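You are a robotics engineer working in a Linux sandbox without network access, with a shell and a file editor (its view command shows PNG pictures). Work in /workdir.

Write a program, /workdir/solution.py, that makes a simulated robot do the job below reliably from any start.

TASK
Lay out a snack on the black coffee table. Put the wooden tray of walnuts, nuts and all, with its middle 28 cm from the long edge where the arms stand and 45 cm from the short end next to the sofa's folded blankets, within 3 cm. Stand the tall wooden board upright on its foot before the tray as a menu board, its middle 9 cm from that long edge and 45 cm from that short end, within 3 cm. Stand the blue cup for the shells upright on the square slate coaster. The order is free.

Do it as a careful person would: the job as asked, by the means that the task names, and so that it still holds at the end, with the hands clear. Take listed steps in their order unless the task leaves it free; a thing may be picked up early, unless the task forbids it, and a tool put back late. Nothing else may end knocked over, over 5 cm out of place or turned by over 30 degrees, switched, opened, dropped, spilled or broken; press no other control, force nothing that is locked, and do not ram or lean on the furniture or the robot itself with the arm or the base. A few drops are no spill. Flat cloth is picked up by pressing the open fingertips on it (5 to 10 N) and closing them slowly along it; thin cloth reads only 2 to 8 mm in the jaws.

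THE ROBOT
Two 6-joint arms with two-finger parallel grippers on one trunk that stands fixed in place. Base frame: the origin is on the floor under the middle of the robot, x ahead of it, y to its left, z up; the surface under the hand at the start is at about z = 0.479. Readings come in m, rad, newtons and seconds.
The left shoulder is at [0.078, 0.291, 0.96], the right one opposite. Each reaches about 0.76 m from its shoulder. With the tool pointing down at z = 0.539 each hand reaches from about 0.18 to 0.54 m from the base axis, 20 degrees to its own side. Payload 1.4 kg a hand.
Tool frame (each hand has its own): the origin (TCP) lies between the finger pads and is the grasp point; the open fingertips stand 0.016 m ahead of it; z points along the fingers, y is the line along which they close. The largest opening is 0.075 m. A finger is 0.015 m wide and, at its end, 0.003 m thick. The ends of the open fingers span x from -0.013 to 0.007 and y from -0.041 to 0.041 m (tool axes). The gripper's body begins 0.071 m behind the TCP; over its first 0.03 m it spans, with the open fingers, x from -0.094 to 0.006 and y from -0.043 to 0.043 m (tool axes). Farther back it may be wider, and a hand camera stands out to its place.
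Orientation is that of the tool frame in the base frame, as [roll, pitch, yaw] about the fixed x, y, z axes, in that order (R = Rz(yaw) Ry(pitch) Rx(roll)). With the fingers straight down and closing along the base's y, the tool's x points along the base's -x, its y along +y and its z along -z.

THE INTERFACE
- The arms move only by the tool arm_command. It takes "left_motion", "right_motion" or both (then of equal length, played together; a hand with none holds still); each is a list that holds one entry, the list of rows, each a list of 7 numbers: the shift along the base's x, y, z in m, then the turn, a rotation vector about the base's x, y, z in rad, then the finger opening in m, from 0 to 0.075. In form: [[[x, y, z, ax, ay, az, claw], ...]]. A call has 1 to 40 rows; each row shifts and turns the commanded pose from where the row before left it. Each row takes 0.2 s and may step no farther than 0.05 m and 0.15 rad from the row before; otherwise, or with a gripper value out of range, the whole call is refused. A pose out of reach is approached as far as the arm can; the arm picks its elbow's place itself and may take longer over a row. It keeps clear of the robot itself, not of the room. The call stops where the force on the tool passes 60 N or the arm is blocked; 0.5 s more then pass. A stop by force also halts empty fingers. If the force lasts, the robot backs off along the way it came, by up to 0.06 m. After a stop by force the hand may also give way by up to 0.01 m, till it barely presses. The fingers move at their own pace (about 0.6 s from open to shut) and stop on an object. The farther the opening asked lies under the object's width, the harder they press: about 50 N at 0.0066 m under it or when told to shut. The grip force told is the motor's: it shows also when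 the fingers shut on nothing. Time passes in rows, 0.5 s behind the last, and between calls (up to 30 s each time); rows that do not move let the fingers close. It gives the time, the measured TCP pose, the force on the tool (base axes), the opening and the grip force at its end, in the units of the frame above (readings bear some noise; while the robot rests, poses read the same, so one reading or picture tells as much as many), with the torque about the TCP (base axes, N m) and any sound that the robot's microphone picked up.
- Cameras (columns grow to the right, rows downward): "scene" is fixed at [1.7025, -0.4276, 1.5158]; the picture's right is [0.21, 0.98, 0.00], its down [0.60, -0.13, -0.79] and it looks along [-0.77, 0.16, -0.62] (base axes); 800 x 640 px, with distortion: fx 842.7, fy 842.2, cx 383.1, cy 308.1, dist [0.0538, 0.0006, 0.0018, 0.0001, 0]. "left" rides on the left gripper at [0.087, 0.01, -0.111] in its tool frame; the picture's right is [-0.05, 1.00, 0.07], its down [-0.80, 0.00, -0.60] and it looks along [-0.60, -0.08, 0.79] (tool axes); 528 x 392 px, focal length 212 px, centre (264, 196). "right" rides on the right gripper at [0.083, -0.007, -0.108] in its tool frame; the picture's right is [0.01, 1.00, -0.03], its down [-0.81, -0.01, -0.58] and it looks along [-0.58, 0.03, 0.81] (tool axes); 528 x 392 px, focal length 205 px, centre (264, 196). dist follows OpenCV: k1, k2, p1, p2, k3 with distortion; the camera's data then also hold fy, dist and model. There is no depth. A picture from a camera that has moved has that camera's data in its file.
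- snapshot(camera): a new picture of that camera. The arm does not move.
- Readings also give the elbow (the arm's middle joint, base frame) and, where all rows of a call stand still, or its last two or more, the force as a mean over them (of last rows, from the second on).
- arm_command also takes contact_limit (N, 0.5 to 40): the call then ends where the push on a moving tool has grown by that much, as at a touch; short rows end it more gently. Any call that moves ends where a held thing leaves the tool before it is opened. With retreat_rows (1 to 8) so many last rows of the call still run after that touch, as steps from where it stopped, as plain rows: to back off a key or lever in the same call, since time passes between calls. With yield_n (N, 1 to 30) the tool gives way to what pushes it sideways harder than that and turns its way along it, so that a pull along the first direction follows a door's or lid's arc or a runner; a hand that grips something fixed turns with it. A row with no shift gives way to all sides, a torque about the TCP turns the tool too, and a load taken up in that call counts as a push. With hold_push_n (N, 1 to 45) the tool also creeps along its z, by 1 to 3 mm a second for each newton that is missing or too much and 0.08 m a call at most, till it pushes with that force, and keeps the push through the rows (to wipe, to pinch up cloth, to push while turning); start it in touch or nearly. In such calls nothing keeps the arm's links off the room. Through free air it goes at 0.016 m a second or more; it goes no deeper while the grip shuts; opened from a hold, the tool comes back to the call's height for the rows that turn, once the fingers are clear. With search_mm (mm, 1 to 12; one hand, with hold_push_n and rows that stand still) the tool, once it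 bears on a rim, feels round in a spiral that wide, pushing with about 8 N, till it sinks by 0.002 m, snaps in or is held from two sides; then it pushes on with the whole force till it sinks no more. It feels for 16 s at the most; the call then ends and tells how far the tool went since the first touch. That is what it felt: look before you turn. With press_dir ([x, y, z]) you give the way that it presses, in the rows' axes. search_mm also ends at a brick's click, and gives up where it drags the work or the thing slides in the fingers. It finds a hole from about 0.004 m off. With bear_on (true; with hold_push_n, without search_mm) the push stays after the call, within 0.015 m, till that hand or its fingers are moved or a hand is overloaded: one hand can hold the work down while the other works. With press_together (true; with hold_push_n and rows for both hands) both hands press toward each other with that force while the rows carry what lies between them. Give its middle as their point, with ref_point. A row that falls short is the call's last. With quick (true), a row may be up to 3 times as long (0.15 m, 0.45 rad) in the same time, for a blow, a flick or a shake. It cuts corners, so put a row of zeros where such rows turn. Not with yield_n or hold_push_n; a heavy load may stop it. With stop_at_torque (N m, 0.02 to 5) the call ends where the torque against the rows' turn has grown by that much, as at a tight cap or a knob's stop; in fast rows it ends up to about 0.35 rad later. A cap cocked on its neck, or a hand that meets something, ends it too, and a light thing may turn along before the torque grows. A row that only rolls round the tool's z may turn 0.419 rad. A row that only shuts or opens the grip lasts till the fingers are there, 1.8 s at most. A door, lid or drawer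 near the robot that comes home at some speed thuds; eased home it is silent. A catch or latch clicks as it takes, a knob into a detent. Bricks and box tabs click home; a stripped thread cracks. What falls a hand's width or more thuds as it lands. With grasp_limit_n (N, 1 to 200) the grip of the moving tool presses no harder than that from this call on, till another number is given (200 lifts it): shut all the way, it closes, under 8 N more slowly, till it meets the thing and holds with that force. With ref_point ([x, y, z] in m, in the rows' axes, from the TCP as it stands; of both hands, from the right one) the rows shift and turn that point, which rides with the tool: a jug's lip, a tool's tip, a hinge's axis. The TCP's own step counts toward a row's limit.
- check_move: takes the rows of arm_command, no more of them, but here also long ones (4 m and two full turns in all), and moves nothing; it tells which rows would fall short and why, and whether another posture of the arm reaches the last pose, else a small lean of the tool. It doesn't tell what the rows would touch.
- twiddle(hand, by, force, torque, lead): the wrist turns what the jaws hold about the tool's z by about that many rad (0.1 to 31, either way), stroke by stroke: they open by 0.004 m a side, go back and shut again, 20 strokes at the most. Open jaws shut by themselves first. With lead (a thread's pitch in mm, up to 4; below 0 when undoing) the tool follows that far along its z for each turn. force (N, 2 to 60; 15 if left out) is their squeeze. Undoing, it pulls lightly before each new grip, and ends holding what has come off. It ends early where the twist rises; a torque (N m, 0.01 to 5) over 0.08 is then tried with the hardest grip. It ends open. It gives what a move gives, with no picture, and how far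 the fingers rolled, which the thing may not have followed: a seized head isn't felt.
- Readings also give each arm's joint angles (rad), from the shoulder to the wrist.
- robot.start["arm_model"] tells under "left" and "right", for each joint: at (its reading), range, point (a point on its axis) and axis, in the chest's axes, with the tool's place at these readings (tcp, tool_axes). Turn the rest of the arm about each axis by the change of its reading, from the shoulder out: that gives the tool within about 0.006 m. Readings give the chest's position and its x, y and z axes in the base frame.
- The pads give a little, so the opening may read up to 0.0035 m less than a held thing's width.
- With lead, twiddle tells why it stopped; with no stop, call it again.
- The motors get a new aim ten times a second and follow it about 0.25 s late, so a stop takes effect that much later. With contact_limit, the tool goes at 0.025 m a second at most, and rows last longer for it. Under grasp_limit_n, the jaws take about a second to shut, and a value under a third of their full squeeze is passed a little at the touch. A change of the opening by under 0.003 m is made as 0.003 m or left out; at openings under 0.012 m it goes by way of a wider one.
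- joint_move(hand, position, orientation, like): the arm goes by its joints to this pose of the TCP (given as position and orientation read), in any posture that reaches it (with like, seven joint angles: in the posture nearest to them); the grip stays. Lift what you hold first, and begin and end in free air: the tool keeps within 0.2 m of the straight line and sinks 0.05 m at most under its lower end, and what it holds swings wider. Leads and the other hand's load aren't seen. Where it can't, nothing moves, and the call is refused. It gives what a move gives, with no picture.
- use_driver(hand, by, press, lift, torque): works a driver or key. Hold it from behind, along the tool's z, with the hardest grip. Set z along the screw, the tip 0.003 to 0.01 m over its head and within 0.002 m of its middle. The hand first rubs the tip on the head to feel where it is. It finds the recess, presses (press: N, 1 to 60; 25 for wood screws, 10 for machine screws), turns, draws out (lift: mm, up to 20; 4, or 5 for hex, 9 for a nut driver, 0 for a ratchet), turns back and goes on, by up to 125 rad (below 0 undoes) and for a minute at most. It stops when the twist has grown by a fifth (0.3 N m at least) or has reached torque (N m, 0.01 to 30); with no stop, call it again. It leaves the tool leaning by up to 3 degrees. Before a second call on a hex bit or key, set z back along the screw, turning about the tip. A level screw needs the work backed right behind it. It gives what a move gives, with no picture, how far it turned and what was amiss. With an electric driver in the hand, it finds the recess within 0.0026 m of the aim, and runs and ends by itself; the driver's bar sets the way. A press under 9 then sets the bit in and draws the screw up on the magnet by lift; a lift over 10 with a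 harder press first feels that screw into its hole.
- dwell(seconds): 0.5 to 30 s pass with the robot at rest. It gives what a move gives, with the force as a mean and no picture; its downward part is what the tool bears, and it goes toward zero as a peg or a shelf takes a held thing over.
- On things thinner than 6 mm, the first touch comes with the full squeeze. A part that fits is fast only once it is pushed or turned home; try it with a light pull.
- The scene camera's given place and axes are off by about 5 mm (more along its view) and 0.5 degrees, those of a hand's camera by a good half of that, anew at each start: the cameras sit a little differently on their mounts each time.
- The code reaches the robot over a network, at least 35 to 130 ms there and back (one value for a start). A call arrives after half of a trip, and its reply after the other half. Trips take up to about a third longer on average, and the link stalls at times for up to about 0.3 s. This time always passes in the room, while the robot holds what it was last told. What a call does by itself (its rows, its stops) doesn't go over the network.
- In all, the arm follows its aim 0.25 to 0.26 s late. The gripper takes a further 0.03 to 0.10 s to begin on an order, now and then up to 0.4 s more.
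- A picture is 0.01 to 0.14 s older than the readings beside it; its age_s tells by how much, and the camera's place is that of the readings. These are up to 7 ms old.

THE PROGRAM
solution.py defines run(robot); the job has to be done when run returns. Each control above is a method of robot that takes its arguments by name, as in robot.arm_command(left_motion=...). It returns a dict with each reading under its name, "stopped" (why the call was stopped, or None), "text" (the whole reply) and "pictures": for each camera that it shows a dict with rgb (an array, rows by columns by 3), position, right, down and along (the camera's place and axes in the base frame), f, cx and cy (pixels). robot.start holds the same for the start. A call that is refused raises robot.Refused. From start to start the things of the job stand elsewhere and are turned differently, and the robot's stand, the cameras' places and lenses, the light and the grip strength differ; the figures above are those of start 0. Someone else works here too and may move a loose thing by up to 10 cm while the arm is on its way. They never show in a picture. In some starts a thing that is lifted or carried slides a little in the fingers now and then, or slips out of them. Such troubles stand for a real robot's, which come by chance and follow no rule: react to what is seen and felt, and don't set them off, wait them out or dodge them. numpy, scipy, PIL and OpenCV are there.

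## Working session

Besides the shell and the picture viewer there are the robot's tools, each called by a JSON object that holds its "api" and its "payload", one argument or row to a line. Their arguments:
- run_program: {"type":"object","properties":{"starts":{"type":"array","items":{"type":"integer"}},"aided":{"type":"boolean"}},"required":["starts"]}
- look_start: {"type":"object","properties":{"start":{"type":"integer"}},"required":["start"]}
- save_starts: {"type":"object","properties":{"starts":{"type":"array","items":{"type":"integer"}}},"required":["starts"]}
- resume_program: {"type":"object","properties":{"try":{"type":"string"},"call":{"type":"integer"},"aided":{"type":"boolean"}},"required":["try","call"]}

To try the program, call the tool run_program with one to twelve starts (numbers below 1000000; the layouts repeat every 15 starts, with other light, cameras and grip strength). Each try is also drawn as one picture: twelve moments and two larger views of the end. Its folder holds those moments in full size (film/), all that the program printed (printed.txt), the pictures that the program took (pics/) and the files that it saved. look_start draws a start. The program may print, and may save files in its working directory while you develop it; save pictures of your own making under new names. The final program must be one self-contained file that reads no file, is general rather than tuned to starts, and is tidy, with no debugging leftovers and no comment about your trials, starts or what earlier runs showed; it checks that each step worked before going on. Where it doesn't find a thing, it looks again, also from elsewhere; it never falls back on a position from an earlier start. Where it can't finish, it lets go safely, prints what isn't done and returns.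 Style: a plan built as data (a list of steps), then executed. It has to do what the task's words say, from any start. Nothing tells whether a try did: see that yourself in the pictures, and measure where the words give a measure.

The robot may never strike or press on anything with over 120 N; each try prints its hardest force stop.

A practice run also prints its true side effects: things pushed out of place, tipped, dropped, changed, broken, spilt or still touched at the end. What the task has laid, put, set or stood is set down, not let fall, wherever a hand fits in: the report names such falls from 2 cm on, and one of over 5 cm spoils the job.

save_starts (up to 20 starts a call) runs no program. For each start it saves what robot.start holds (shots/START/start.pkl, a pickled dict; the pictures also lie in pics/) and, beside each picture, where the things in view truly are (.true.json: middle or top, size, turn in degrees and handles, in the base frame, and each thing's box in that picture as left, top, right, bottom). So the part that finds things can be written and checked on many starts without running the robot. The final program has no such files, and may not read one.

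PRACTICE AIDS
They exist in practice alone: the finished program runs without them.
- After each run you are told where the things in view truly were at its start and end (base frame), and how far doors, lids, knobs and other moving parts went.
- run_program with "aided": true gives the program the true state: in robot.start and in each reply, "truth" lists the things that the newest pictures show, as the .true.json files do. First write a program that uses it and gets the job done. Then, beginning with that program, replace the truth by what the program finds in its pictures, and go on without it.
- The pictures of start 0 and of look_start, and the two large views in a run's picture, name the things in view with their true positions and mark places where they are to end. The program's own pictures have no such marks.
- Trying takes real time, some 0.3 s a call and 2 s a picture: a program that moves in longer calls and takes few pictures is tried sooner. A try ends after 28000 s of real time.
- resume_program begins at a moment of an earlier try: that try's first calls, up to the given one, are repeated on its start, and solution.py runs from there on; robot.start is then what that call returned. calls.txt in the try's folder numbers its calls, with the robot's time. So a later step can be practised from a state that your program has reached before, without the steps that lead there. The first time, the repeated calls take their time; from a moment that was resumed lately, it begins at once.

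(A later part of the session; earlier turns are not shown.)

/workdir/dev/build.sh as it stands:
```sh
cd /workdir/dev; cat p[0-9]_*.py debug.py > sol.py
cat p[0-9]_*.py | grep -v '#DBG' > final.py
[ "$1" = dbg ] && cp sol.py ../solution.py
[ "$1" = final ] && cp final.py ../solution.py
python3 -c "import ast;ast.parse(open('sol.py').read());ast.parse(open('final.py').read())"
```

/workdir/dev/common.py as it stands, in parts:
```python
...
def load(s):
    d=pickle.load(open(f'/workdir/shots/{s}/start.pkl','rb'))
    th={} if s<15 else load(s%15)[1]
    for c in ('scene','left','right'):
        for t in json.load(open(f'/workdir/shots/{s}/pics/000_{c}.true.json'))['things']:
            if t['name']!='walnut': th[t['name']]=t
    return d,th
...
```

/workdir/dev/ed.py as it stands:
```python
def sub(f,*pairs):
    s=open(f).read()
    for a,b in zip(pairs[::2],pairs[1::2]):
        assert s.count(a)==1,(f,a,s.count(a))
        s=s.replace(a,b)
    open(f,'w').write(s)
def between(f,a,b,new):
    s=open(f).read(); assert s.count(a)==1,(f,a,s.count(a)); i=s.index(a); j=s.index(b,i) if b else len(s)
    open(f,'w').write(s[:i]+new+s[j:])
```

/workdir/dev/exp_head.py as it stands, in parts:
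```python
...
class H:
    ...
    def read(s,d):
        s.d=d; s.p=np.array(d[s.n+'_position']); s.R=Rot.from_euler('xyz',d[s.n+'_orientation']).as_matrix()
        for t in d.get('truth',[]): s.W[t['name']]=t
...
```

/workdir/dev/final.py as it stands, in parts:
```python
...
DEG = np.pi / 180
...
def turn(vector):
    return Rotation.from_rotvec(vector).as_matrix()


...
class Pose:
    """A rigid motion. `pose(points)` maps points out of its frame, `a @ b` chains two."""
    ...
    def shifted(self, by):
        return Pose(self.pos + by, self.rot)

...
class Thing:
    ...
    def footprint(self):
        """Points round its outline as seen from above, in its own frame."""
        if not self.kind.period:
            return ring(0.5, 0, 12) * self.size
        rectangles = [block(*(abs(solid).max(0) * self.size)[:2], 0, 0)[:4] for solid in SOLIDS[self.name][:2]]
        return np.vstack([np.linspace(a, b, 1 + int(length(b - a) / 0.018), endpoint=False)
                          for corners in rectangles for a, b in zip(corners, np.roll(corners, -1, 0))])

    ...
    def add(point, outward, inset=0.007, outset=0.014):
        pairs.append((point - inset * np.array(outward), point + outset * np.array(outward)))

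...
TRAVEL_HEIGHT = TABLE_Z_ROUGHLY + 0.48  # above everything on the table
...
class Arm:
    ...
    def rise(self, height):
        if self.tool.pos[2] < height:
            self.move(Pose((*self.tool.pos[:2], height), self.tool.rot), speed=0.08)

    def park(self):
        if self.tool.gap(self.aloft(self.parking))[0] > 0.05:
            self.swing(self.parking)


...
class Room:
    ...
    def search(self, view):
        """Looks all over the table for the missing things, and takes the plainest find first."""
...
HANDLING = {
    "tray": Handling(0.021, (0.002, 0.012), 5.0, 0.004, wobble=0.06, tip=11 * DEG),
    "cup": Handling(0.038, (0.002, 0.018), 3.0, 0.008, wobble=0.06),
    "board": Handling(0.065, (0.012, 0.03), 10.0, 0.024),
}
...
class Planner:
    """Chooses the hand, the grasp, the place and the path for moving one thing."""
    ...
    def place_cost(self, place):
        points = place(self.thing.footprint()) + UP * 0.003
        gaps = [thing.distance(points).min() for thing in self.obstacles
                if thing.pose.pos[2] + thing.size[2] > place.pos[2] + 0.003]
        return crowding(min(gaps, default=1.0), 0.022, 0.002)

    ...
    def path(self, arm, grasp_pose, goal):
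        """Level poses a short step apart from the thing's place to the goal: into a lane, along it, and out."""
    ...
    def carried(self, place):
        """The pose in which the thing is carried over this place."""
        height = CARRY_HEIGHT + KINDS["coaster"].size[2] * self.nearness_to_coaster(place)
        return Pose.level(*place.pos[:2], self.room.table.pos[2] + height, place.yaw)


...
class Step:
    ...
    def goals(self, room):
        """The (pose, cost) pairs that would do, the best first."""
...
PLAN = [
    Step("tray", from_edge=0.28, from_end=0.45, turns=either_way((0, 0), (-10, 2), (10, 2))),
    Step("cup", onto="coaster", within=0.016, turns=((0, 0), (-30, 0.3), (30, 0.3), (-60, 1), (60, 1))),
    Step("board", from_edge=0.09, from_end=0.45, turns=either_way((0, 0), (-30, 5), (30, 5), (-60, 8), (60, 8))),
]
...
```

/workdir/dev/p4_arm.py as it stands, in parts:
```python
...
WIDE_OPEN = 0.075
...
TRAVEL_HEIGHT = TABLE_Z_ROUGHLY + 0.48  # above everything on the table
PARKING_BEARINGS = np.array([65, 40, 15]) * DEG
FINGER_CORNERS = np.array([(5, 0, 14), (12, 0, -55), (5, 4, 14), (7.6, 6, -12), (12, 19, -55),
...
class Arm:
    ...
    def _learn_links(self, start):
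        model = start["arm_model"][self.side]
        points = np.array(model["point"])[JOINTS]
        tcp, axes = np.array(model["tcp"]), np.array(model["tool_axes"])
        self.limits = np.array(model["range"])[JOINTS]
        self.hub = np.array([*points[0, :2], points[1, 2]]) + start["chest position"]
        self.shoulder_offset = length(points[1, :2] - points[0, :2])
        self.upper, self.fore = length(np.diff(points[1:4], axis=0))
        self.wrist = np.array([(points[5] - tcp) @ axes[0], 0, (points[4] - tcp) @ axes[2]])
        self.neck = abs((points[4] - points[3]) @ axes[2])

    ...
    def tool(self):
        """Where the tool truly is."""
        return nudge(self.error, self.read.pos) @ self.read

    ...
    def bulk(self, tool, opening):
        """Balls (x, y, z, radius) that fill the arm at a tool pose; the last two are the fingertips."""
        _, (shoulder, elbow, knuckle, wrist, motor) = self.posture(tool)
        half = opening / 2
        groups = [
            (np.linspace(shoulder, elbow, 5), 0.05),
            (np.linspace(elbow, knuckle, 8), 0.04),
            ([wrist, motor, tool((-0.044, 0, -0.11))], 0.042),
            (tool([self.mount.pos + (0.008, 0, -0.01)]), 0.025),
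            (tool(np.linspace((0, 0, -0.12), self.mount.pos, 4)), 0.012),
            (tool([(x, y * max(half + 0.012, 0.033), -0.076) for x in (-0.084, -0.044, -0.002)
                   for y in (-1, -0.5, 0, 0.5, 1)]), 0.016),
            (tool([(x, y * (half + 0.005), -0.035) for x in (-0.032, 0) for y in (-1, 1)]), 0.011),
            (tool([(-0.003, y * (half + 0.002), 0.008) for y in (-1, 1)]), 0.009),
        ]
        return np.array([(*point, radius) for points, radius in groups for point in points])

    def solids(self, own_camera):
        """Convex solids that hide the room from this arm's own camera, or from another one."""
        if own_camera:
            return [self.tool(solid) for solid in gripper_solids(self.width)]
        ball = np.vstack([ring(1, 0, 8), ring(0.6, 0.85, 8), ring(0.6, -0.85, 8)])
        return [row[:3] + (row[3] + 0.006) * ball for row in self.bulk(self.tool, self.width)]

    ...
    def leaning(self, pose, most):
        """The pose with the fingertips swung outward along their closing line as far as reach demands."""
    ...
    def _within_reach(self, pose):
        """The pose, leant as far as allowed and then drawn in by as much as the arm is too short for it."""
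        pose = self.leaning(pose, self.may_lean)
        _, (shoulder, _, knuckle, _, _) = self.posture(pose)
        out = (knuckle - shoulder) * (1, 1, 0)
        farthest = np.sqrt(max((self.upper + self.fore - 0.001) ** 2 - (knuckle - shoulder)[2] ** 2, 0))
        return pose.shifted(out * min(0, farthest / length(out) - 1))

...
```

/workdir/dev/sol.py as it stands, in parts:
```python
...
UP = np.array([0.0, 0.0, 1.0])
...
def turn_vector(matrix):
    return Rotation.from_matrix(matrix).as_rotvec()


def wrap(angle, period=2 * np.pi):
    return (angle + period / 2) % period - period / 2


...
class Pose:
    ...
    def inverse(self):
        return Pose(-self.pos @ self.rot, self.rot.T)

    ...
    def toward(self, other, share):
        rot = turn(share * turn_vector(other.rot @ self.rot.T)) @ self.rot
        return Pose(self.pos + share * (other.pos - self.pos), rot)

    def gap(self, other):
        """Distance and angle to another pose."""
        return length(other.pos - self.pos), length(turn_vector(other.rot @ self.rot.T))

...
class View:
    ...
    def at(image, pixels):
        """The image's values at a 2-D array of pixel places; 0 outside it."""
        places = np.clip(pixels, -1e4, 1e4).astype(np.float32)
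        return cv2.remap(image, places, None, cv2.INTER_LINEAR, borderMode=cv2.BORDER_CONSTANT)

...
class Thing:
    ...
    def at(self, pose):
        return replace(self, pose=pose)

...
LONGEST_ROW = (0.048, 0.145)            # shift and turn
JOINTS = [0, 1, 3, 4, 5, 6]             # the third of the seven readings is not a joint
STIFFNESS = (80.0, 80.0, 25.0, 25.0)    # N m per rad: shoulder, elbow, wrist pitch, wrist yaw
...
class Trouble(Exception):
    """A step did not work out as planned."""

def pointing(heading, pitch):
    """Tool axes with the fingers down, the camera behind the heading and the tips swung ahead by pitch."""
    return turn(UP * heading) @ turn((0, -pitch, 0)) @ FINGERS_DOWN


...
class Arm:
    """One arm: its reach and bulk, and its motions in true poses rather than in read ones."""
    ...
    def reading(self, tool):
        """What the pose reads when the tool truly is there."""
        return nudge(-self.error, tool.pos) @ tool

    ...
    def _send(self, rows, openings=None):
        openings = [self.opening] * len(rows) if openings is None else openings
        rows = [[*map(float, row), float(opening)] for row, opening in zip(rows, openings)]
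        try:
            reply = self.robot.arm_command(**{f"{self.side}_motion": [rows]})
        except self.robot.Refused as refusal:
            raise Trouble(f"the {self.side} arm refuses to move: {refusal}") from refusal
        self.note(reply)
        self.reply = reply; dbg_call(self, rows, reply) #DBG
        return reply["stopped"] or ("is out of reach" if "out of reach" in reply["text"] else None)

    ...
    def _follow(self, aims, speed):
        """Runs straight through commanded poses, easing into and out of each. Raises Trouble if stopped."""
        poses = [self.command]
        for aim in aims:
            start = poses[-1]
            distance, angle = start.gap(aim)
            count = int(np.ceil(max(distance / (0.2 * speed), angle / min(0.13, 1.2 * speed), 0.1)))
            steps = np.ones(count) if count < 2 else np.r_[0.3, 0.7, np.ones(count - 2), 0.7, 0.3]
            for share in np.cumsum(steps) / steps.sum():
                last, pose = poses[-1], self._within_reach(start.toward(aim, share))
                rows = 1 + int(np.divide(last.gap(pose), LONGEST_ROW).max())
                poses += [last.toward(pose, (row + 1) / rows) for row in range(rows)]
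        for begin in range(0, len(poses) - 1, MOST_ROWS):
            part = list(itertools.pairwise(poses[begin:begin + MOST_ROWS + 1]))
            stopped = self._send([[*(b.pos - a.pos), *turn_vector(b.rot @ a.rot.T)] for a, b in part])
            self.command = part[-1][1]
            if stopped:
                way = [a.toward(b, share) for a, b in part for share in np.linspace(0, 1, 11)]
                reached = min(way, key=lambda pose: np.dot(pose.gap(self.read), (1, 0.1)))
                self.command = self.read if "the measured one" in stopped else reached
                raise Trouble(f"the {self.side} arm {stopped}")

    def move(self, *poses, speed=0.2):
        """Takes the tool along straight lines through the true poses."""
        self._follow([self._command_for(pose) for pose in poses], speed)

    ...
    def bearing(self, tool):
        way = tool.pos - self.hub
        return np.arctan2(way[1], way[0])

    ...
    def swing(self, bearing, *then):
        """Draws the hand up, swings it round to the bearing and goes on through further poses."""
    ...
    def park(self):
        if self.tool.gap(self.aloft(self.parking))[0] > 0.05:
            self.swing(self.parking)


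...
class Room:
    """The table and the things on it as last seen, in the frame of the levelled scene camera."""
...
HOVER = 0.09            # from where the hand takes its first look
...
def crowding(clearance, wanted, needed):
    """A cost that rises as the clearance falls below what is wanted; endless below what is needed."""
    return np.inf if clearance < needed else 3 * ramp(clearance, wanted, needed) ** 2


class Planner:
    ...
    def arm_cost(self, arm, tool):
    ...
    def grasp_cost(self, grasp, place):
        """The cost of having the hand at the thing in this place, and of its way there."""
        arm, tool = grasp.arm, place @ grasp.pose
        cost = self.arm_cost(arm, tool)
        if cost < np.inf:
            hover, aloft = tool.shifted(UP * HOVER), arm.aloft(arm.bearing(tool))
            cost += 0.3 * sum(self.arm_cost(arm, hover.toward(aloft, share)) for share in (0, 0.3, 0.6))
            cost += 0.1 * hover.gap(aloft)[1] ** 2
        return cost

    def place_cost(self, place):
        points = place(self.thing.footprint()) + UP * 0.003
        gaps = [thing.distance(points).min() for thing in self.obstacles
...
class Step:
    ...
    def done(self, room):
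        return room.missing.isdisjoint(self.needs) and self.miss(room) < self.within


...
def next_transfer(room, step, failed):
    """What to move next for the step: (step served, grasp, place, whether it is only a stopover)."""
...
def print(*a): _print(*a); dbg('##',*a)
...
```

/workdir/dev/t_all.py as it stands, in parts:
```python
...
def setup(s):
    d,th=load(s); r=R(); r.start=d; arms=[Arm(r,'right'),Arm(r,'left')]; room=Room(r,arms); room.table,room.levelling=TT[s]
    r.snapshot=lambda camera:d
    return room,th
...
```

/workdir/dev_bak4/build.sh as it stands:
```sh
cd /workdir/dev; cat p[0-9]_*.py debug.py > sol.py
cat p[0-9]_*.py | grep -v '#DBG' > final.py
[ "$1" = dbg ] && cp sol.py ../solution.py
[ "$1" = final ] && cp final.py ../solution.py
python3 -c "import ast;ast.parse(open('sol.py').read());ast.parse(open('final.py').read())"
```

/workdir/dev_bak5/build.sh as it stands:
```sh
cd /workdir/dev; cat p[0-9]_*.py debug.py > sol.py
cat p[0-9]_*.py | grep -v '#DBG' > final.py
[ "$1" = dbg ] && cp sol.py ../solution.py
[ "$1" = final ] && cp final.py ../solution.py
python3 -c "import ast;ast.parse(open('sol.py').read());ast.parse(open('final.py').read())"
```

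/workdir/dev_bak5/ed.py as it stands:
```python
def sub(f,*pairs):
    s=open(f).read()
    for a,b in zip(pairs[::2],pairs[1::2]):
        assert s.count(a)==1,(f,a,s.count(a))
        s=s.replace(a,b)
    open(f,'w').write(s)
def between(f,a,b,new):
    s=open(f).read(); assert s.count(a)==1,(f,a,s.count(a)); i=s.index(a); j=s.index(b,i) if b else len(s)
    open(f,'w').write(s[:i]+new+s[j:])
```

```bash
cd /workdir/dev && export OMP_NUM_THREADS=1 && cat > /tmp/e.py <<'EOF'
from ed import *
sub('p4_arm.py',
'''PARKING_BEARINGS =''','''SHELF_NOSE = (0.15, 0.0, -0.135)        # the front of the shelf that bears the shoulders, from the chest
SHELF_THICKNESS = 0.06
SHELF_BERTH = 0.028                     # the robot halts an arm that comes much nearer
PARKING_BEARINGS =''',
'''        self.shoulder_offset =''','''        self.shelf = np.add(SHELF_NOSE, start["chest position"])
        self.shoulder_offset =''',
'''that fill the arm at a tool pose; the last two are the fingertips."""''','''that fill the camera and then the arm, from shoulder to fingertips."""''',
'''            (np.linspace(shoulder, elbow, 5), 0.05),
''','''            (tool([self.mount.pos + (0.008, 0, -0.01)]), 0.025),
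            (np.linspace(shoulder, elbow, 5), 0.05),
''',
'''            (tool([self.mount.pos + (0.008, 0, -0.01)]), 0.025),
            (tool(np.linspace''','''            (tool(np.linspace''',
'''    def solids(self, own_camera):''','''    def shelf_gap(self, tool):
        """How far the hand could draw back before the shelf is in its way; below 0 it has to go ahead."""
        x, _, z, radius = self.bulk(tool, WIDE_OPEN / 2)[10:].T     # from the middle of the forearm on
        berth = radius + SHELF_BERTH
        beside = np.abs(z - self.shelf[2]) - SHELF_THICKNESS / 2 - 0.75 * berth
        return np.min(x - self.shelf[0] - berth + 3 * np.maximum(beside, 0))

    def clear_of_shelf(self, tool):
        return tool.shifted((max(-self.shelf_gap(tool), 0), 0, 0))

    def solids(self, own_camera):''',
'''        """The pose, leant as far as allowed and then drawn in by as much as the arm is too short for it."""
        pose = self.leaning(pose, self.may_lean)
''','''        """The pose, kept off the shelf, leant as far as allowed and drawn in where the arm is too short for it."""
        pose = self.leaning(self.clear_of_shelf(pose), self.may_lean)
''')
EOF
PYTHONPATH=. python3 /tmp/e.py && sh build.sh; head -30 ../runs/029_start999990/texts.txt; grep -n -i "reach" ../runs/029_start999990/texts.txt | cut -c1-500
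```

```text
clock: 2.4
left_position: [0.3717, 0.1366, 0.8602]
left_orientation: [3.14, 0.009, 3.14]
left_ft_force: [0.0, 0.2, -0.5]
left_ft_torque: [0.0, -0.02, 0.01]
left_grip_width: 0.075
left_gripper_force: 0.0
left_joint angles: [0.433, 0.527, 0.0, 1.635, 0.972, 1.576, 0.431]
left_elbow: [0.1991, 0.236, 1.188]
right_position: [0.3375, -0.2026, 0.9153]
right_orientation: [3.138, -0.012, -3.14]
right_ft_force: [0.7, -0.6, -2.8]
right_ft_torque: [-0.02, -0.04, 0.01]
right_grip_width: 0.075
right_gripper_force: 0.1
right_joint angles: [0.291, 0.281, 0.0, 1.765, 1.107, 1.564, 0.29]
right_elbow: [0.149, -0.2728, 1.2137]
right joints allow a turn about the tool's z of: [1.745, -2.443]
chest position: [-0.0002, 0.0002, 0.96]
chest axes: [[1.0, 0.0, 0.0], [0.0, 1.0, 0.0], [0.0, 0.0, 1.0]]

clock: 7.8
left_position: [0.3717, 0.1366, 0.8602]
left_orientation: [3.14, 0.009, 3.14]
left_ft_force: [0.0, 0.4, 0.1]
left_ft_torque: [-0.02, 0.01, 0.03]
left_grip_width: 0.075
left_gripper_force: 0.1
left_joint angles: [0.433, 0.527, 0.0, 1.635, 0.972, 1.576, 0.431]
left_elbow: [0.1991, 0.236, 1.188]
778:right hand out of reach, approached as far as the arm can: row 27 (row 27: the arm would meet the robot's body; short by 0.032 m and 0.035 rad)
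821:right hand out of reach, approached as far as the arm can: row 20 (row 20: the arm would meet the robot's body; short by 0.031 m and 0.017 rad)
```

```bash
cd /workdir/dev && export OMP_NUM_THREADS=1 && cat > t_body5.py <<'EOF'
from t_all import *
import re,glob
np.set_printoptions(precision=3)
room,_=setup(83); A=dict(zip(('right','left'),room.arms))
for f in sorted(glob.glob('../runs/02[2-9]*/texts.txt')):
    best={}
    for t in open(f).read().split('\n\n'):
        for side in A:
            m=re.search(side+r'_position: (\[.*\])\n'+side+r'_orientation: (\[.*\])',t); w=re.search(side+r'_grip_width: ([-\d.]+)\n'+side+r'_gripper_force: ([-\d.]+)',t)
            if not m: continue
            P=Pose(eval(m[1]),Rotation.from_euler('xyz',eval(m[2])).as_matrix())
            if P.pos[0]>.38 or P.pos[2]>.9: continue
            g=A[side].shelf_gap(P); k=(side,float(w[2])>10)
            if g<best.get(k,(.02,))[0]: best[k]=(round(g,3),P.pos,float(w[1]),int((P.yaw+np.pi)/DEG))
    if best: s=int(f.split('start')[1].split('/')[0]); print(s,s%15,best)
EOF
python3 t_body5.py | cut -c1-260
```

```text
95 5 {('left', True): (np.float64(0.018), array([0.265, 0.372, 0.813]), 0.018, 11)}
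999990 0 {('right', False): (np.float64(-0.006), array([ 0.291, -0.348,  0.711]), 0.0378, 340)}
```

```bash
cd /workdir/dev && export OMP_NUM_THREADS=1 && cat > /tmp/e.py <<'EOF'
from ed import *
sub('p6_plan.py',
'''        cost = self.arm_cost(arm, tool)
        if cost < np.inf:
            hover, aloft = tool.shifted(UP * HOVER), arm.aloft(arm.bearing(tool))
            cost += 0.3 * sum(self.arm_cost(arm, hover.toward(aloft, share)) for share in (0, 0.3, 0.6))
            cost += 0.1 * hover.gap(aloft)[1] ** 2
''','''        cost = self.arm_cost(arm, tool)
        if cost < np.inf:
            gaps = [arm.shelf_gap(arm.reading(tool).shifted(UP * rise)) for rise in (0, HOVER / 2, HOVER)]
            cost += crowding(min(np.add(gaps, (0, 0, 0.03))), 0.02, -0.004)    # a look can be had from beside
        if cost < np.inf:
            hover, aloft = tool.shifted(UP * HOVER), arm.aloft(arm.bearing(tool))
            way = [arm.clear_of_shelf(hover.toward(aloft, share)) for share in (0, 0.3, 0.6)]
            cost += 0.3 * sum(self.arm_cost(arm, pose) for pose in way) + 0.1 * hover.gap(aloft)[1] ** 2
''')
sub('p4_arm.py',
'''        if self.tool.gap(self.aloft(self.parking))[0] > 0.05:
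            self.swing(self.parking)
''','''        """Takes the arm out of the way; if the robot halts it for its own body's sake, from farther ahead."""
        for tries_left in (2, 1, 0):
            try:
                if self.tool.gap(self.aloft(self.parking))[0] > 0.05:
                    self.swing(self.parking)
                return
            except OutOfReach:
                if not tries_left:
                    raise
                with contextlib.suppress(OutOfReach):
                    self.move(self.tool.shifted((0.03, 0, 0)), speed=0.05)
''',
'''def pointing(''','''class OutOfReach(Trouble):
    """The robot has halted an arm short of its aim, though nothing touched it."""


def pointing(''',
'''("is out of reach" if "out of reach" in reply["text"] else None)''','''(OUT_OF_REACH if OUT_OF_REACH in reply["text"] else None)''',
'''                raise Trouble(f"the {self.side} arm {stopped}")''','''                if stopped == OUT_OF_REACH:
                    raise OutOfReach(f"the aim of the {self.side} arm is out of reach")
                raise Trouble(f"the {self.side} arm {stopped}")''',
'''JOINTS = ''','''OUT_OF_REACH = "out of reach"           # as the robot's reply words it
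JOINTS = ''')
EOF
PYTHONPATH=. python3 /tmp/e.py && sh build.sh
cat > t_plan2.py <<'EOF'
import sys,importlib.util,time
from common import *
from multiprocessing import Pool
def mod(p,n):
    sp=importlib.util.spec_from_file_location(n,p); m=importlib.util.module_from_spec(sp); sys.modules[n]=m; sp.loader.exec_module(m); m.dbg_view=lambda *a:0; return m
new=mod('sol.py','sol'); old=mod('../dev_bak5/sol.py','old')
TT=pickle.load(open('tables.pkl','rb')); RM=pickle.load(open('rooms.pkl','rb'))
class R: pass
def plan(m,s):
    L=[]; m.dbg=lambda *a:L.append(a)
    d,th=load(s); r=R(); r.start=d; arms=[m.Arm(r,'right'),m.Arm(r,'left')]; room=m.Room(r,arms); room.table,room.levelling=TT[s]
    room.things=dict(RM[s][0]); room.missing=set(); out=[]; t=time.time()
    for a,p in zip(arms,RM[s][1]):
        true=p@a.mount.inverse(); a.error=np.r_[true.pos-a.read.pos,m.turn_vector(true.rot@a.read.rot.T)]
    for st in m.PLAN:
        for k in range(4):
            if st.done(room): break
            L.clear(); c=m.next_transfer(room,st,[])
            if not c: out.append('NONE'); break
            sv,g,pl,stop=c; T=room.things[sv.name].pose@g.pose
            out.append('%s %s stop%d h%d p%d c%.1f'%(sv.name,g.arm.side[0],stop,m.wrap(T.yaw+np.pi)/m.DEG,180.1-T.tilt/m.DEG,min(x[1] for x in L if x[0] in('direct','stopover'))))
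            room.things[sv.name]=room.things[sv.name].at(pl)
    return out,time.time()-t
def job(s):
    (a,ta),(b,tb)=plan(old,s),plan(new,s)
    print(s,s%15,'t %.1f %.1f'%(ta,tb),[(x,y) for x,y in zip(a,b) if x!=y],len(a)-len(b),flush=True)
if __name__=='__main__':
    with Pool(2) as p: p.map(job,range(int(sys.argv[1]),int(sys.argv[2])),chunksize=1)
EOF
timeout 570 python3 t_plan2.py 0 30
```

```text
0 0 t 8.4 12.0 [] 0
1 1 t 8.5 12.6 [] 0
2 2 t 7.8 11.1 [] 0
3 3 t 8.2 11.6 [] 0
4 4 t 8.5 12.0 [] 0
5 5 t 10.9 14.7 [] 0
6 6 t 9.6 13.9 [] 0
7 7 t 10.0 13.5 [] 0
8 8 t 13.4 17.2 [] 0
9 9 t 9.9 13.8 [] 0
10 10 t 9.7 12.9 [] 0
11 11 t 10.3 14.0 [] 0
13 13 t 7.1 10.5 [] 0
12 12 t 11.0 14.1 [] 0
14 14 t 10.7 14.4 [] 0
15 0 t 8.9 12.5 [] 0
17 2 t 7.7 10.6 [] 0
16 1 t 8.7 13.0 [] 0
18 3 t 8.6 11.6 [] 0
19 4 t 9.0 12.2 [] 0
20 5 t 10.4 14.1 [] 0
21 6 t 10.7 14.4 [] 0
22 7 t 11.0 14.5 [] 0
23 8 t 12.7 17.4 [] 0
24 9 t 9.8 13.5 [] 0
25 10 t 9.6 13.1 [] 0
26 11 t 9.3 13.7 [] 0
27 12 t 9.7 13.0 [] 0
28 13 t 6.7 9.4 [] 0
29 14 t 11.0 14.6 [] 0
```

```bash
cd /workdir/dev && export OMP_NUM_THREADS=1 && cat > t_ways.py <<'EOF'
from t_all import *
RM=pickle.load(open('rooms.pkl','rb'))
def job(a):
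    s,name,dis=a
    room,th=setup(s); room.things=dict(RM[s][0]); room.missing=set()
    for arm,p in zip(room.arms,RM[s][1]):
        true=p@arm.mount.inverse(); arm.error=np.r_[true.pos-arm.read.pos,turn_vector(true.rot@arm.read.rot.T)]
    for st in PLAN:
        if st.name==name or (name=='coaster' and st.name=='cup'): break
        room.things[st.name]=room.things[st.name].at(st.goals(room)[0][0])
    t=room.things[name]; q=room.table.inverse()@t.pose; q.pos[:2]+=dis
    q.pos[0]+=max(0,-.35-q(t.footprint())[:,0].min())
    room.things[name]=t.at(room.table@q)
    if name!='coaster' and Planner(room,name).place_cost(room.table@q)==np.inf: return None
    c=next_transfer(room,st,[])
    if not c: print(a,'NONE',flush=True); return None
    sv,g,pl,stop=c; arm=g.arm; out=[]
    if sv.name!=st.name: print(a,'aside',sv.name,flush=True)
    def send(rows,openings=None):
        c=arm.command
        for r in rows: c=Pose(c.pos+r[:3],turn(r[3:6])@c.rot); seq.append(c)
        arm.read=c
    arm._send=send; t=room.things[sv.name]; arm.may_lean=HANDLING[sv.name].tip
    T=t.pose@g.pose
    arm.read=arm.command=arm.reading(arm.aloft(arm.bearing(T)))
    seq=[arm.command]; arm.move(T.shifted(UP*HOVER)); arm.move(T,speed=.1); out.append(seq)
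    seq=[arm.command]; P=Planner(room,sv.name); arm.move(*[p@g.pose for p in [P.carried(t.pose)]+P.path(arm,g.pose,pl)+[pl]],speed=.2); out.append(seq)
    seq=[arm.command]; arm.rise(room.table.pos[2]+t.size[2]+HOVER); arm.move(arm.aloft(arm.bearing(arm.tool))); out.append(seq)
    return a,arm.side,[[(p.pos,p.rot) for p in q] for q in out],[min(arm.shelf_gap(p) for p in q) for q in out]
if __name__=='__main__':
    J=[(s,n,d) for s in range(30,45) for n in ('tray','cup','board','coaster') for d in ((-.1,0),(-.07,.07),(-.07,-.07))]
    with Pool(2) as p: O=[o for o in p.map(job,J,chunksize=3) if o]
    pickle.dump(O,open('ways.pkl','wb')); print(len(O))
    for a,side,_,g in O:
        if min(g)<.01: print(a,side,np.round(g,3).tolist())
EOF
timeout 1500 python3 t_ways.py
```

```text
137
(30, 'cup', (-0.1, 0)) right [-0.0, 0.05, 0.052]
(30, 'cup', (-0.07, 0.07)) right [0.0, 0.048, 0.052]
(30, 'cup', (-0.07, -0.07)) right [0.0, 0.058, 0.05]
(30, 'coaster', (-0.1, 0)) right [0.0, 0.039, 0.012]
(30, 'coaster', (-0.07, 0.07)) right [0.0, 0.039, 0.007]
(30, 'coaster', (-0.07, -0.07)) right [-0.0, 0.044, 0.017]
(31, 'cup', (-0.1, 0)) right [0.002, 0.045, 0.061]
(31, 'cup', (-0.07, -0.07)) right [0.0, 0.049, 0.061]
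(32, 'cup', (-0.1, 0)) right [0.01, 0.064, 0.093]
(32, 'cup', (-0.07, -0.07)) right [0.0, 0.06, 0.09]
(33, 'cup', (-0.1, 0)) right [0.0, 0.049, 0.003]
(33, 'cup', (-0.07, 0.07)) right [0.022, 0.057, 0.001]
(33, 'cup', (-0.07, -0.07)) right [0.007, 0.064, 0.003]
(36, 'cup', (-0.1, 0)) right [0.0, 0.034, 0.041]
(36, 'cup', (-0.07, 0.07)) right [0.0, 0.027, 0.044]
(36, 'cup', (-0.07, -0.07)) right [-0.0, 0.038, 0.041]
(36, 'coaster', (-0.1, 0)) right [0.006, 0.044, 0.01]
(36, 'coaster', (-0.07, 0.07)) right [0.007, 0.043, 0.008]
(36, 'coaster', (-0.07, -0.07)) right [0.009, 0.046, 0.011]
(37, 'cup', (-0.1, 0)) right [-0.0, 0.021, 0.013]
(37, 'cup', (-0.07, -0.07)) right [0.003, 0.055, 0.016]
(37, 'coaster', (-0.1, 0)) right [0.069, 0.015, -0.0]
(37, 'coaster', (-0.07, 0.07)) right [0.084, 0.033, -0.0]
(37, 'coaster', (-0.07, -0.07)) right [0.071, 0.028, 0.0]
(39, 'cup', (-0.1, 0)) right [0.003, 0.044, 0.063]
(39, 'cup', (-0.07, 0.07)) right [0.003, 0.033, 0.065]
(39, 'cup', (-0.07, -0.07)) right [0.002, 0.052, 0.063]
(39, 'coaster', (-0.1, 0)) right [0.033, 0.05, 0.0]
(39, 'coaster', (-0.07, 0.07)) right [0.035, 0.039, 0.0]
(39, 'coaster', (-0.07, -0.07)) right [0.034, 0.054, 0.006]
(43, 'cup', (-0.1, 0)) right [0.0, 0.051, 0.037]
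(43, 'cup', (-0.07, -0.07)) right [0.0, 0.055, 0.039]
```

```bash
cd /workdir/dev && python3 - <<'EOF'
import pickle,numpy as np
from scipy.spatial.transform import Rotation as Ro
O=pickle.load(open('ways.pkl','rb')); W=[]
for a,side,qs,g in O:
    for k,q in enumerate(qs):
        q=[np.r_[p,Ro.from_matrix(R).as_quat()].round(4).tolist() for p,R in q]
        if k==1: q=q[::2]
        for b in range(0,len(q),39): W.append((str(a),k,b,side,q[b:b+40]))
open('../solution.py','w').write('W=%r\n'%W+'''
import numpy as np, re
from scipy.spatial.transform import Rotation as Ro
def run(robot):
    bad=0
    for a,k,b,side,q in W:
        p=np.array(robot.start[side+'_position']); R=Ro.from_euler('xyz',robot.start[side+'_orientation']); rows=[]
        for x in q:
            p1,R1=np.array(x[:3]),Ro.from_quat(x[3:]); rows.append([float(v) for v in (*(p1-p),*(R1*R.inv()).as_rotvec(),.04)]); p,R=p1,R1
        try: t=robot.check_move(**{side+'_motion':[rows]})['text']
        except robot.Refused as e: t='(row REF '+str(e)
        if '(row' in t: bad+=1; print(a,k,b,side,len(q),t[:230].replace('\\n',' '))
    print(len(W),bad)
''')
print(len(W))
EOF
ls -la ../solution.py
```

```text
411
-rw-r--r-- 1 agent agent 407045 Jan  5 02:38 ../solution.py
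```

{"api": "run_program", "payload": {
  "starts": [30],
  "aided": true
}}

```text
start 30: the program ran to its end; ended at 17 s after 411 calls; force stops 0; side effects: none; picture: runs/031_start30/film.png
truly, at the start (base frame, m): nut tray middle [0.547, -0.191, 0.494], turned -90.0 degrees; coffee table top top [0.596, -0.096, 0.479], turned -90.0 degrees; bread board on its foot middle [0.363, 0.212, 0.652], turned 0.0 degrees; stoneware cup middle [0.278, -0.323, 0.524], turned -114.0 degrees; slate coaster middle [0.351, -0.152, 0.482], turned 108.0 degrees; walnut middle [0.503, -0.257, 0.501], turned 30.0 degrees; walnut middle [0.503, -0.213, 0.501], turned -10.0 degrees; walnut middle [0.547, -0.257, 0.501], turned -170.0 degrees; walnut middle [0.503, -0.125, 0.501], turned -90.0 degrees; walnut middle [0.548, -0.213, 0.501], turned 150.0 degrees; walnut middle [0.503, -0.169, 0.501], turned -50.0 degrees; key fob middle [0.68, -0.228, 0.563], turned -90.0 degrees; walnut middle [0.591, -0.257, 0.501], turned -10.0 degrees; walnut middle [0.547, -0.125, 0.501], turned 70.0 degrees; walnut middle [0.546, -0.169, 0.501], turned 110.0 degrees; watch middle [0.66, -0.091, 0.564], turned -90.0 degrees
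truly, at the end (base frame, m): nut tray middle [0.547, -0.191, 0.494], turned -90.0 degrees; coffee table top top [0.596, -0.096, 0.479], turned -90.0 degrees; bread board on its foot middle [0.363, 0.212, 0.652], turned 0.0 degrees; stoneware cup middle [0.278, -0.323, 0.524], turned -114.0 degrees; slate coaster middle [0.351, -0.152, 0.482], turned 108.0 degrees; walnut middle [0.503, -0.257, 0.501], turned 30.0 degrees; walnut middle [0.503, -0.213, 0.501], turned -10.0 degrees; walnut middle [0.547, -0.257, 0.501], turned -170.0 degrees; walnut middle [0.503, -0.125, 0.501], turned -90.0 degrees; walnut middle [0.548, -0.213, 0.501], turned 150.0 degrees; walnut middle [0.503, -0.169, 0.501], turned -50.0 degrees; key fob middle [0.68, -0.228, 0.563], turned -90.0 degrees; walnut middle [0.591, -0.257, 0.501], turned -10.0 degrees; walnut middle [0.547, -0.125, 0.501], turned 70.0 degrees; walnut middle [0.546, -0.169, 0.501], turned 110.0 degrees; watch middle [0.66, -0.091, 0.564], turned -90.0 degrees
w 10: the arm would meet the robot's body; short by 0.027 m and 0.035 rad; another posture of the arm reaches the last pose)
(37, 'tray', (-0.07, 0.07)) 1 0 right 6 right hand would fall short: row 5, 6 (row 5: the arm would meet the other arm; short by 0.013 m and 0.0 rad; no clear posture reaches the last pose from here; it does with the tool turned by [0.262, -0.017, 0.0] rad about the bas
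(37, 'tray', (-0.07, 0.07)) 2 0 right 21 right hand would fall short: row 1, 2, 3, 4, 5, 6, 7, 8, 9, 10, 11, 12, 13, 14, 15, 16, 17, 18, 19, 20, 21 (row 1: the arm would meet the other arm; short by 0.071 m and 0.209 rad; another posture of the arm reaches the last pose)
(38, 'coaster', (-0.07, 0.07)) 1 0 right 7 right hand would fall short: row 7 (row 7: the arm would meet the other arm; short by 0.026 m and 0.0 rad; no clear posture reaches the last pose from here; it does with the tool turned by [0.07, 0.244, 0.052] rad about the base a
(38, 'coaster', (-0.07, 0.07)) 2 0 right 19 right hand would fall short: row 1, 2, 3, 4, 5, 6, 7, 8, 9, 10, 11, 12, 13, 14, 15, 16, 17, 18, 19 (row 1: the arm would meet the other arm; short by 0.031 m and 0.035 rad; another posture of the arm reaches the last pose)
(40, 'tray', (-0.07, -0.07)) 1 0 right 9 right hand would fall short: row 9 (row 9: the arm would meet the other arm; short by 0.014 m and 0.035 rad; no clear posture reaches the last pose from here; it does with the tool turned by [0.175, -0.175, -0.087] rad about the b
(40, 'tray', (-0.07, -0.07)) 2 0 right 22 right hand would fall short: row 1, 2, 3, 4, 5, 6, 7, 8, 9, 10, 11, 12, 13, 14, 15, 16, 17, 18, 19, 20, 21, 22 (row 1: the arm would meet the other arm; short by 0.048 m and 0.14 rad; another posture of the arm reaches the last po
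(40, 'coaster', (-0.07, 0.07)) 2 0 right 19 right hand would fall short: row 7, 8, 9, 10, 11, 12, 13, 14, 15, 16, 17, 18, 19 (row 7: the arm would meet the other arm; short by 0.016 m and 0.0 rad; another posture of the arm reaches the last pose)
(43, 'tray', (-0.07, 0.07)) 2 0 right 21 right hand would fall short: row 11, 12, 13, 14, 15, 16, 17, 18, 19, 20, 21 (row 11: the arm would meet the other arm; short by 0.019 m and 0.035 rad; another posture of the arm reaches the last pose)
(43, 'tray', (-0.07, -0.07)) 2 0 right 21 right hand would fall short: row 8, 9, 10, 11, 12, 13, 14, 15, 16, 17, 18, 19, 20, 21 (row 8: the arm would meet the other arm; short by 0.013 m and 0.0 rad; another posture of the arm reaches the last pose)
411 11
```

```bash
cd /workdir && sh dev/build.sh dbg; grep -v "other arm" runs/031_start30/printed.txt | cut -c1-330; cd dev; OMP_NUM_THREADS=1 python3 - <<'EOF'
from t_all import *
import re
np.set_printoptions(precision=3)
room,_=setup(30); A=dict(zip(('right','left'),room.arms))
O={str(o[0]):o for o in pickle.load(open('ways.pkl','rb'))}
for l in open('../runs/031_start30/printed.txt'):
    if 'body' in l:
        m=re.match(r'(\(.*?\)\)) (\d) (\d+) (\w+)',l); row=int(re.search(r'\(row (\d+)',l)[1]); q=O[m[1]][2][int(m[2])]; arm=A[m[4]]
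        for k in range(row-3,row+4):
            P=Pose(*q[k]); b=arm.bulk(P,.04); print(k,P.pos,int((P.yaw+np.pi)/DEG),int(180-P.tilt/DEG),round(arm.shelf_gap(P),3),'cam',b[0,:3],'kn',b[13,:3])
EOF
```

```text
(36, 'cup', (-0.07, -0.07)) 0 0 right 19 right hand would fall short: row 10, 11 (row 10: the arm would meet the robot's body; short by 0.027 m and 0.035 rad; another posture of the arm reaches the last pose)
411 11
7 [ 0.308 -0.424  0.749] 356 16 0.004 cam [ 0.184 -0.427  0.836] kn [ 0.286 -0.417  0.992]
8 [ 0.299 -0.417  0.715] 359 15 -0.004 cam [ 0.176 -0.428  0.804] kn [ 0.28  -0.412  0.959]
9 [ 0.287 -0.41   0.681] 2 15 -0.011 cam [ 0.166 -0.428  0.772] kn [ 0.272 -0.407  0.925]
10 [ 0.272 -0.405  0.658] 4 14 0.032 cam [ 0.152 -0.428  0.749] kn [ 0.259 -0.403  0.902]
11 [ 0.268 -0.403  0.648] 5 14 0.038 cam [ 0.149 -0.428  0.739] kn [ 0.256 -0.402  0.892]
12 [ 0.268 -0.403  0.642] 5 14 0.038 cam [ 0.149 -0.428  0.734] kn [ 0.256 -0.402  0.887]
13 [ 0.268 -0.403  0.63 ] 5 14 0.038 cam [ 0.149 -0.428  0.721] kn [ 0.256 -0.402  0.874]
```

```bash
cd /workdir/dev && export OMP_NUM_THREADS=1 && cat > /tmp/e.py <<'EOF'
from ed import *
sub('p4_arm.py','SHELF_BERTH = 0.028 ','SHELF_BERTH = 0.03  ','berth + 3 * np.maximum','berth + 2 * np.maximum')
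sub('t_ways.py','''    for st in PLAN:
        if st.name==name''','''    for arm,o in zip(room.arms,setup(30)[0].arms): arm.mount=o.mount
    for st in PLAN:
        if st.name==name''')
EOF
PYTHONPATH=. python3 /tmp/e.py && sh build.sh && timeout 560 python3 t_ways.py | awk 'NR<8' ; cat > mk_e4.py <<'EOF'
import pickle,numpy as np
from scipy.spatial.transform import Rotation as Ro
O=pickle.load(open('ways.pkl','rb')); W=[]
for a,side,qs,g in O:
    for k,q in enumerate(qs):
        q=[np.r_[p,Ro.from_matrix(R).as_quat()].round(4).tolist() for p,R in q]
        if k==1: q=q[::2]
        for b in range(0,len(q),39): W.append((str(a),k,b,side,q[b:b+40]))
open('../solution.py','w').write(open('final.py').read()+'\nW=%r\n'%W+'''
Ro=Rotation
def run(robot):
    bad=0; A={s:Arm(robot,s) for s in ('right','left')}
    for arm in A.values(): arm.rise(TRAVEL_HEIGHT-.04); arm.park()
    for sd in A:
      A[sd].swing(0)
      for a,k,b,side,q in W:
        if side!=sd: continue
        p=A[sd].command.pos; R=Ro.from_matrix(A[sd].command.rot); rows=[]
        for x in q:
            p1,R1=np.array(x[:3]),Ro.from_quat(x[3:]); rows.append([float(v) for v in (*(p1-p),*(R1*R.inv()).as_rotvec(),.04)]); p,R=p1,R1
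        try: t=robot.check_move(**{side+'_motion':[rows]})['text']
        except robot.Refused as e: t='(row REF '+str(e)
        if '(row' in t: bad+=1; print(a,k,b,side,len(q),t[t.index('(row'):][:130].replace('\\n',' '))
      A[sd].park()
    print(len(W),bad)
''')
print(len(W))
EOF
python3 mk_e4.py
```

```text
137
(30, 'cup', (-0.1, 0)) right [-0.0, 0.048, 0.05]
(30, 'cup', (-0.07, 0.07)) right [0.0, 0.046, 0.05]
(30, 'cup', (-0.07, -0.07)) right [0.0, 0.056, 0.048]
(30, 'coaster', (-0.1, 0)) right [0.0, 0.037, 0.01]
(30, 'coaster', (-0.07, 0.07)) right [0.0, 0.037, 0.005]
(30, 'coaster', (-0.07, -0.07)) right [-0.0, 0.042, 0.015]
411
```

{"api": "run_program", "payload": {
  "starts": [30],
  "aided": true
}}

```text
start 30: the program ran to its end; ended at 48 s after 419 calls; force stops 0; side effects: none; picture: runs/032_start30/film.png
truly, at the start (base frame, m): nut tray middle [0.547, -0.191, 0.494], turned -90.0 degrees; coffee table top top [0.596, -0.096, 0.479], turned -90.0 degrees; bread board on its foot middle [0.363, 0.212, 0.652], turned 0.0 degrees; stoneware cup middle [0.278, -0.323, 0.524], turned -114.0 degrees; slate coaster middle [0.351, -0.152, 0.482], turned 108.0 degrees; walnut middle [0.503, -0.257, 0.501], turned 30.0 degrees; walnut middle [0.503, -0.213, 0.501], turned -10.0 degrees; walnut middle [0.547, -0.257, 0.501], turned -170.0 degrees; walnut middle [0.503, -0.125, 0.501], turned -90.0 degrees; walnut middle [0.548, -0.213, 0.501], turned 150.0 degrees; walnut middle [0.503, -0.169, 0.501], turned -50.0 degrees; key fob middle [0.68, -0.228, 0.563], turned -90.0 degrees; walnut middle [0.591, -0.257, 0.501], turned -10.0 degrees; walnut middle [0.547, -0.125, 0.501], turned 70.0 degrees; walnut middle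 [0.546, -0.169, 0.501], turned 110.0 degrees; watch middle [0.66, -0.091, 0.564], turned -90.0 degrees
truly, at the end (base frame, m): nut tray middle [0.547, -0.191, 0.494], turned -90.0 degrees; bread board on its foot middle [0.363, 0.212, 0.652], turned 0.0 degrees; stoneware cup middle [0.278, -0.323, 0.524], turned -114.0 degrees; slate coaster middle [0.351, -0.152, 0.482], turned 108.0 degrees
truly, parts that move: keepsake box hasp turns from 0 (shut) to 100 (open) degrees: -0 at the start, -0 to -0 on the way, -0 at the end
411 0
```

```bash
cd /workdir && sh dev/build.sh dbg; cat dev/ev.py
```

```text
import sys,numpy as np
# lines: start  tray x y  table x y turned  board x y  cup x y z  coaster x y z
for l in sys.stdin:
    if not l.strip(): continue
    s,tx,ty,X,Y,T,bx,by,cx,cy,cz,ox,oy,oz=map(float,l.split())
    a=np.radians(T+90); R=np.array([[np.cos(a),np.sin(a)],[-np.sin(a),np.cos(a)]])
    t=R@[tx-X,ty-Y]-[-.08,.155]; b=R@[bx-X,by-Y]-[-.27,.155]
    print(int(s),'tray',(t*1000).round(),round(1000*np.hypot(*t)),'board',(b*1000).round(),round(1000*np.hypot(*b)),'cup',round(1000*np.hypot(cx-ox,cy-oy)),'dz',round(1000*(cz-oz)))
```

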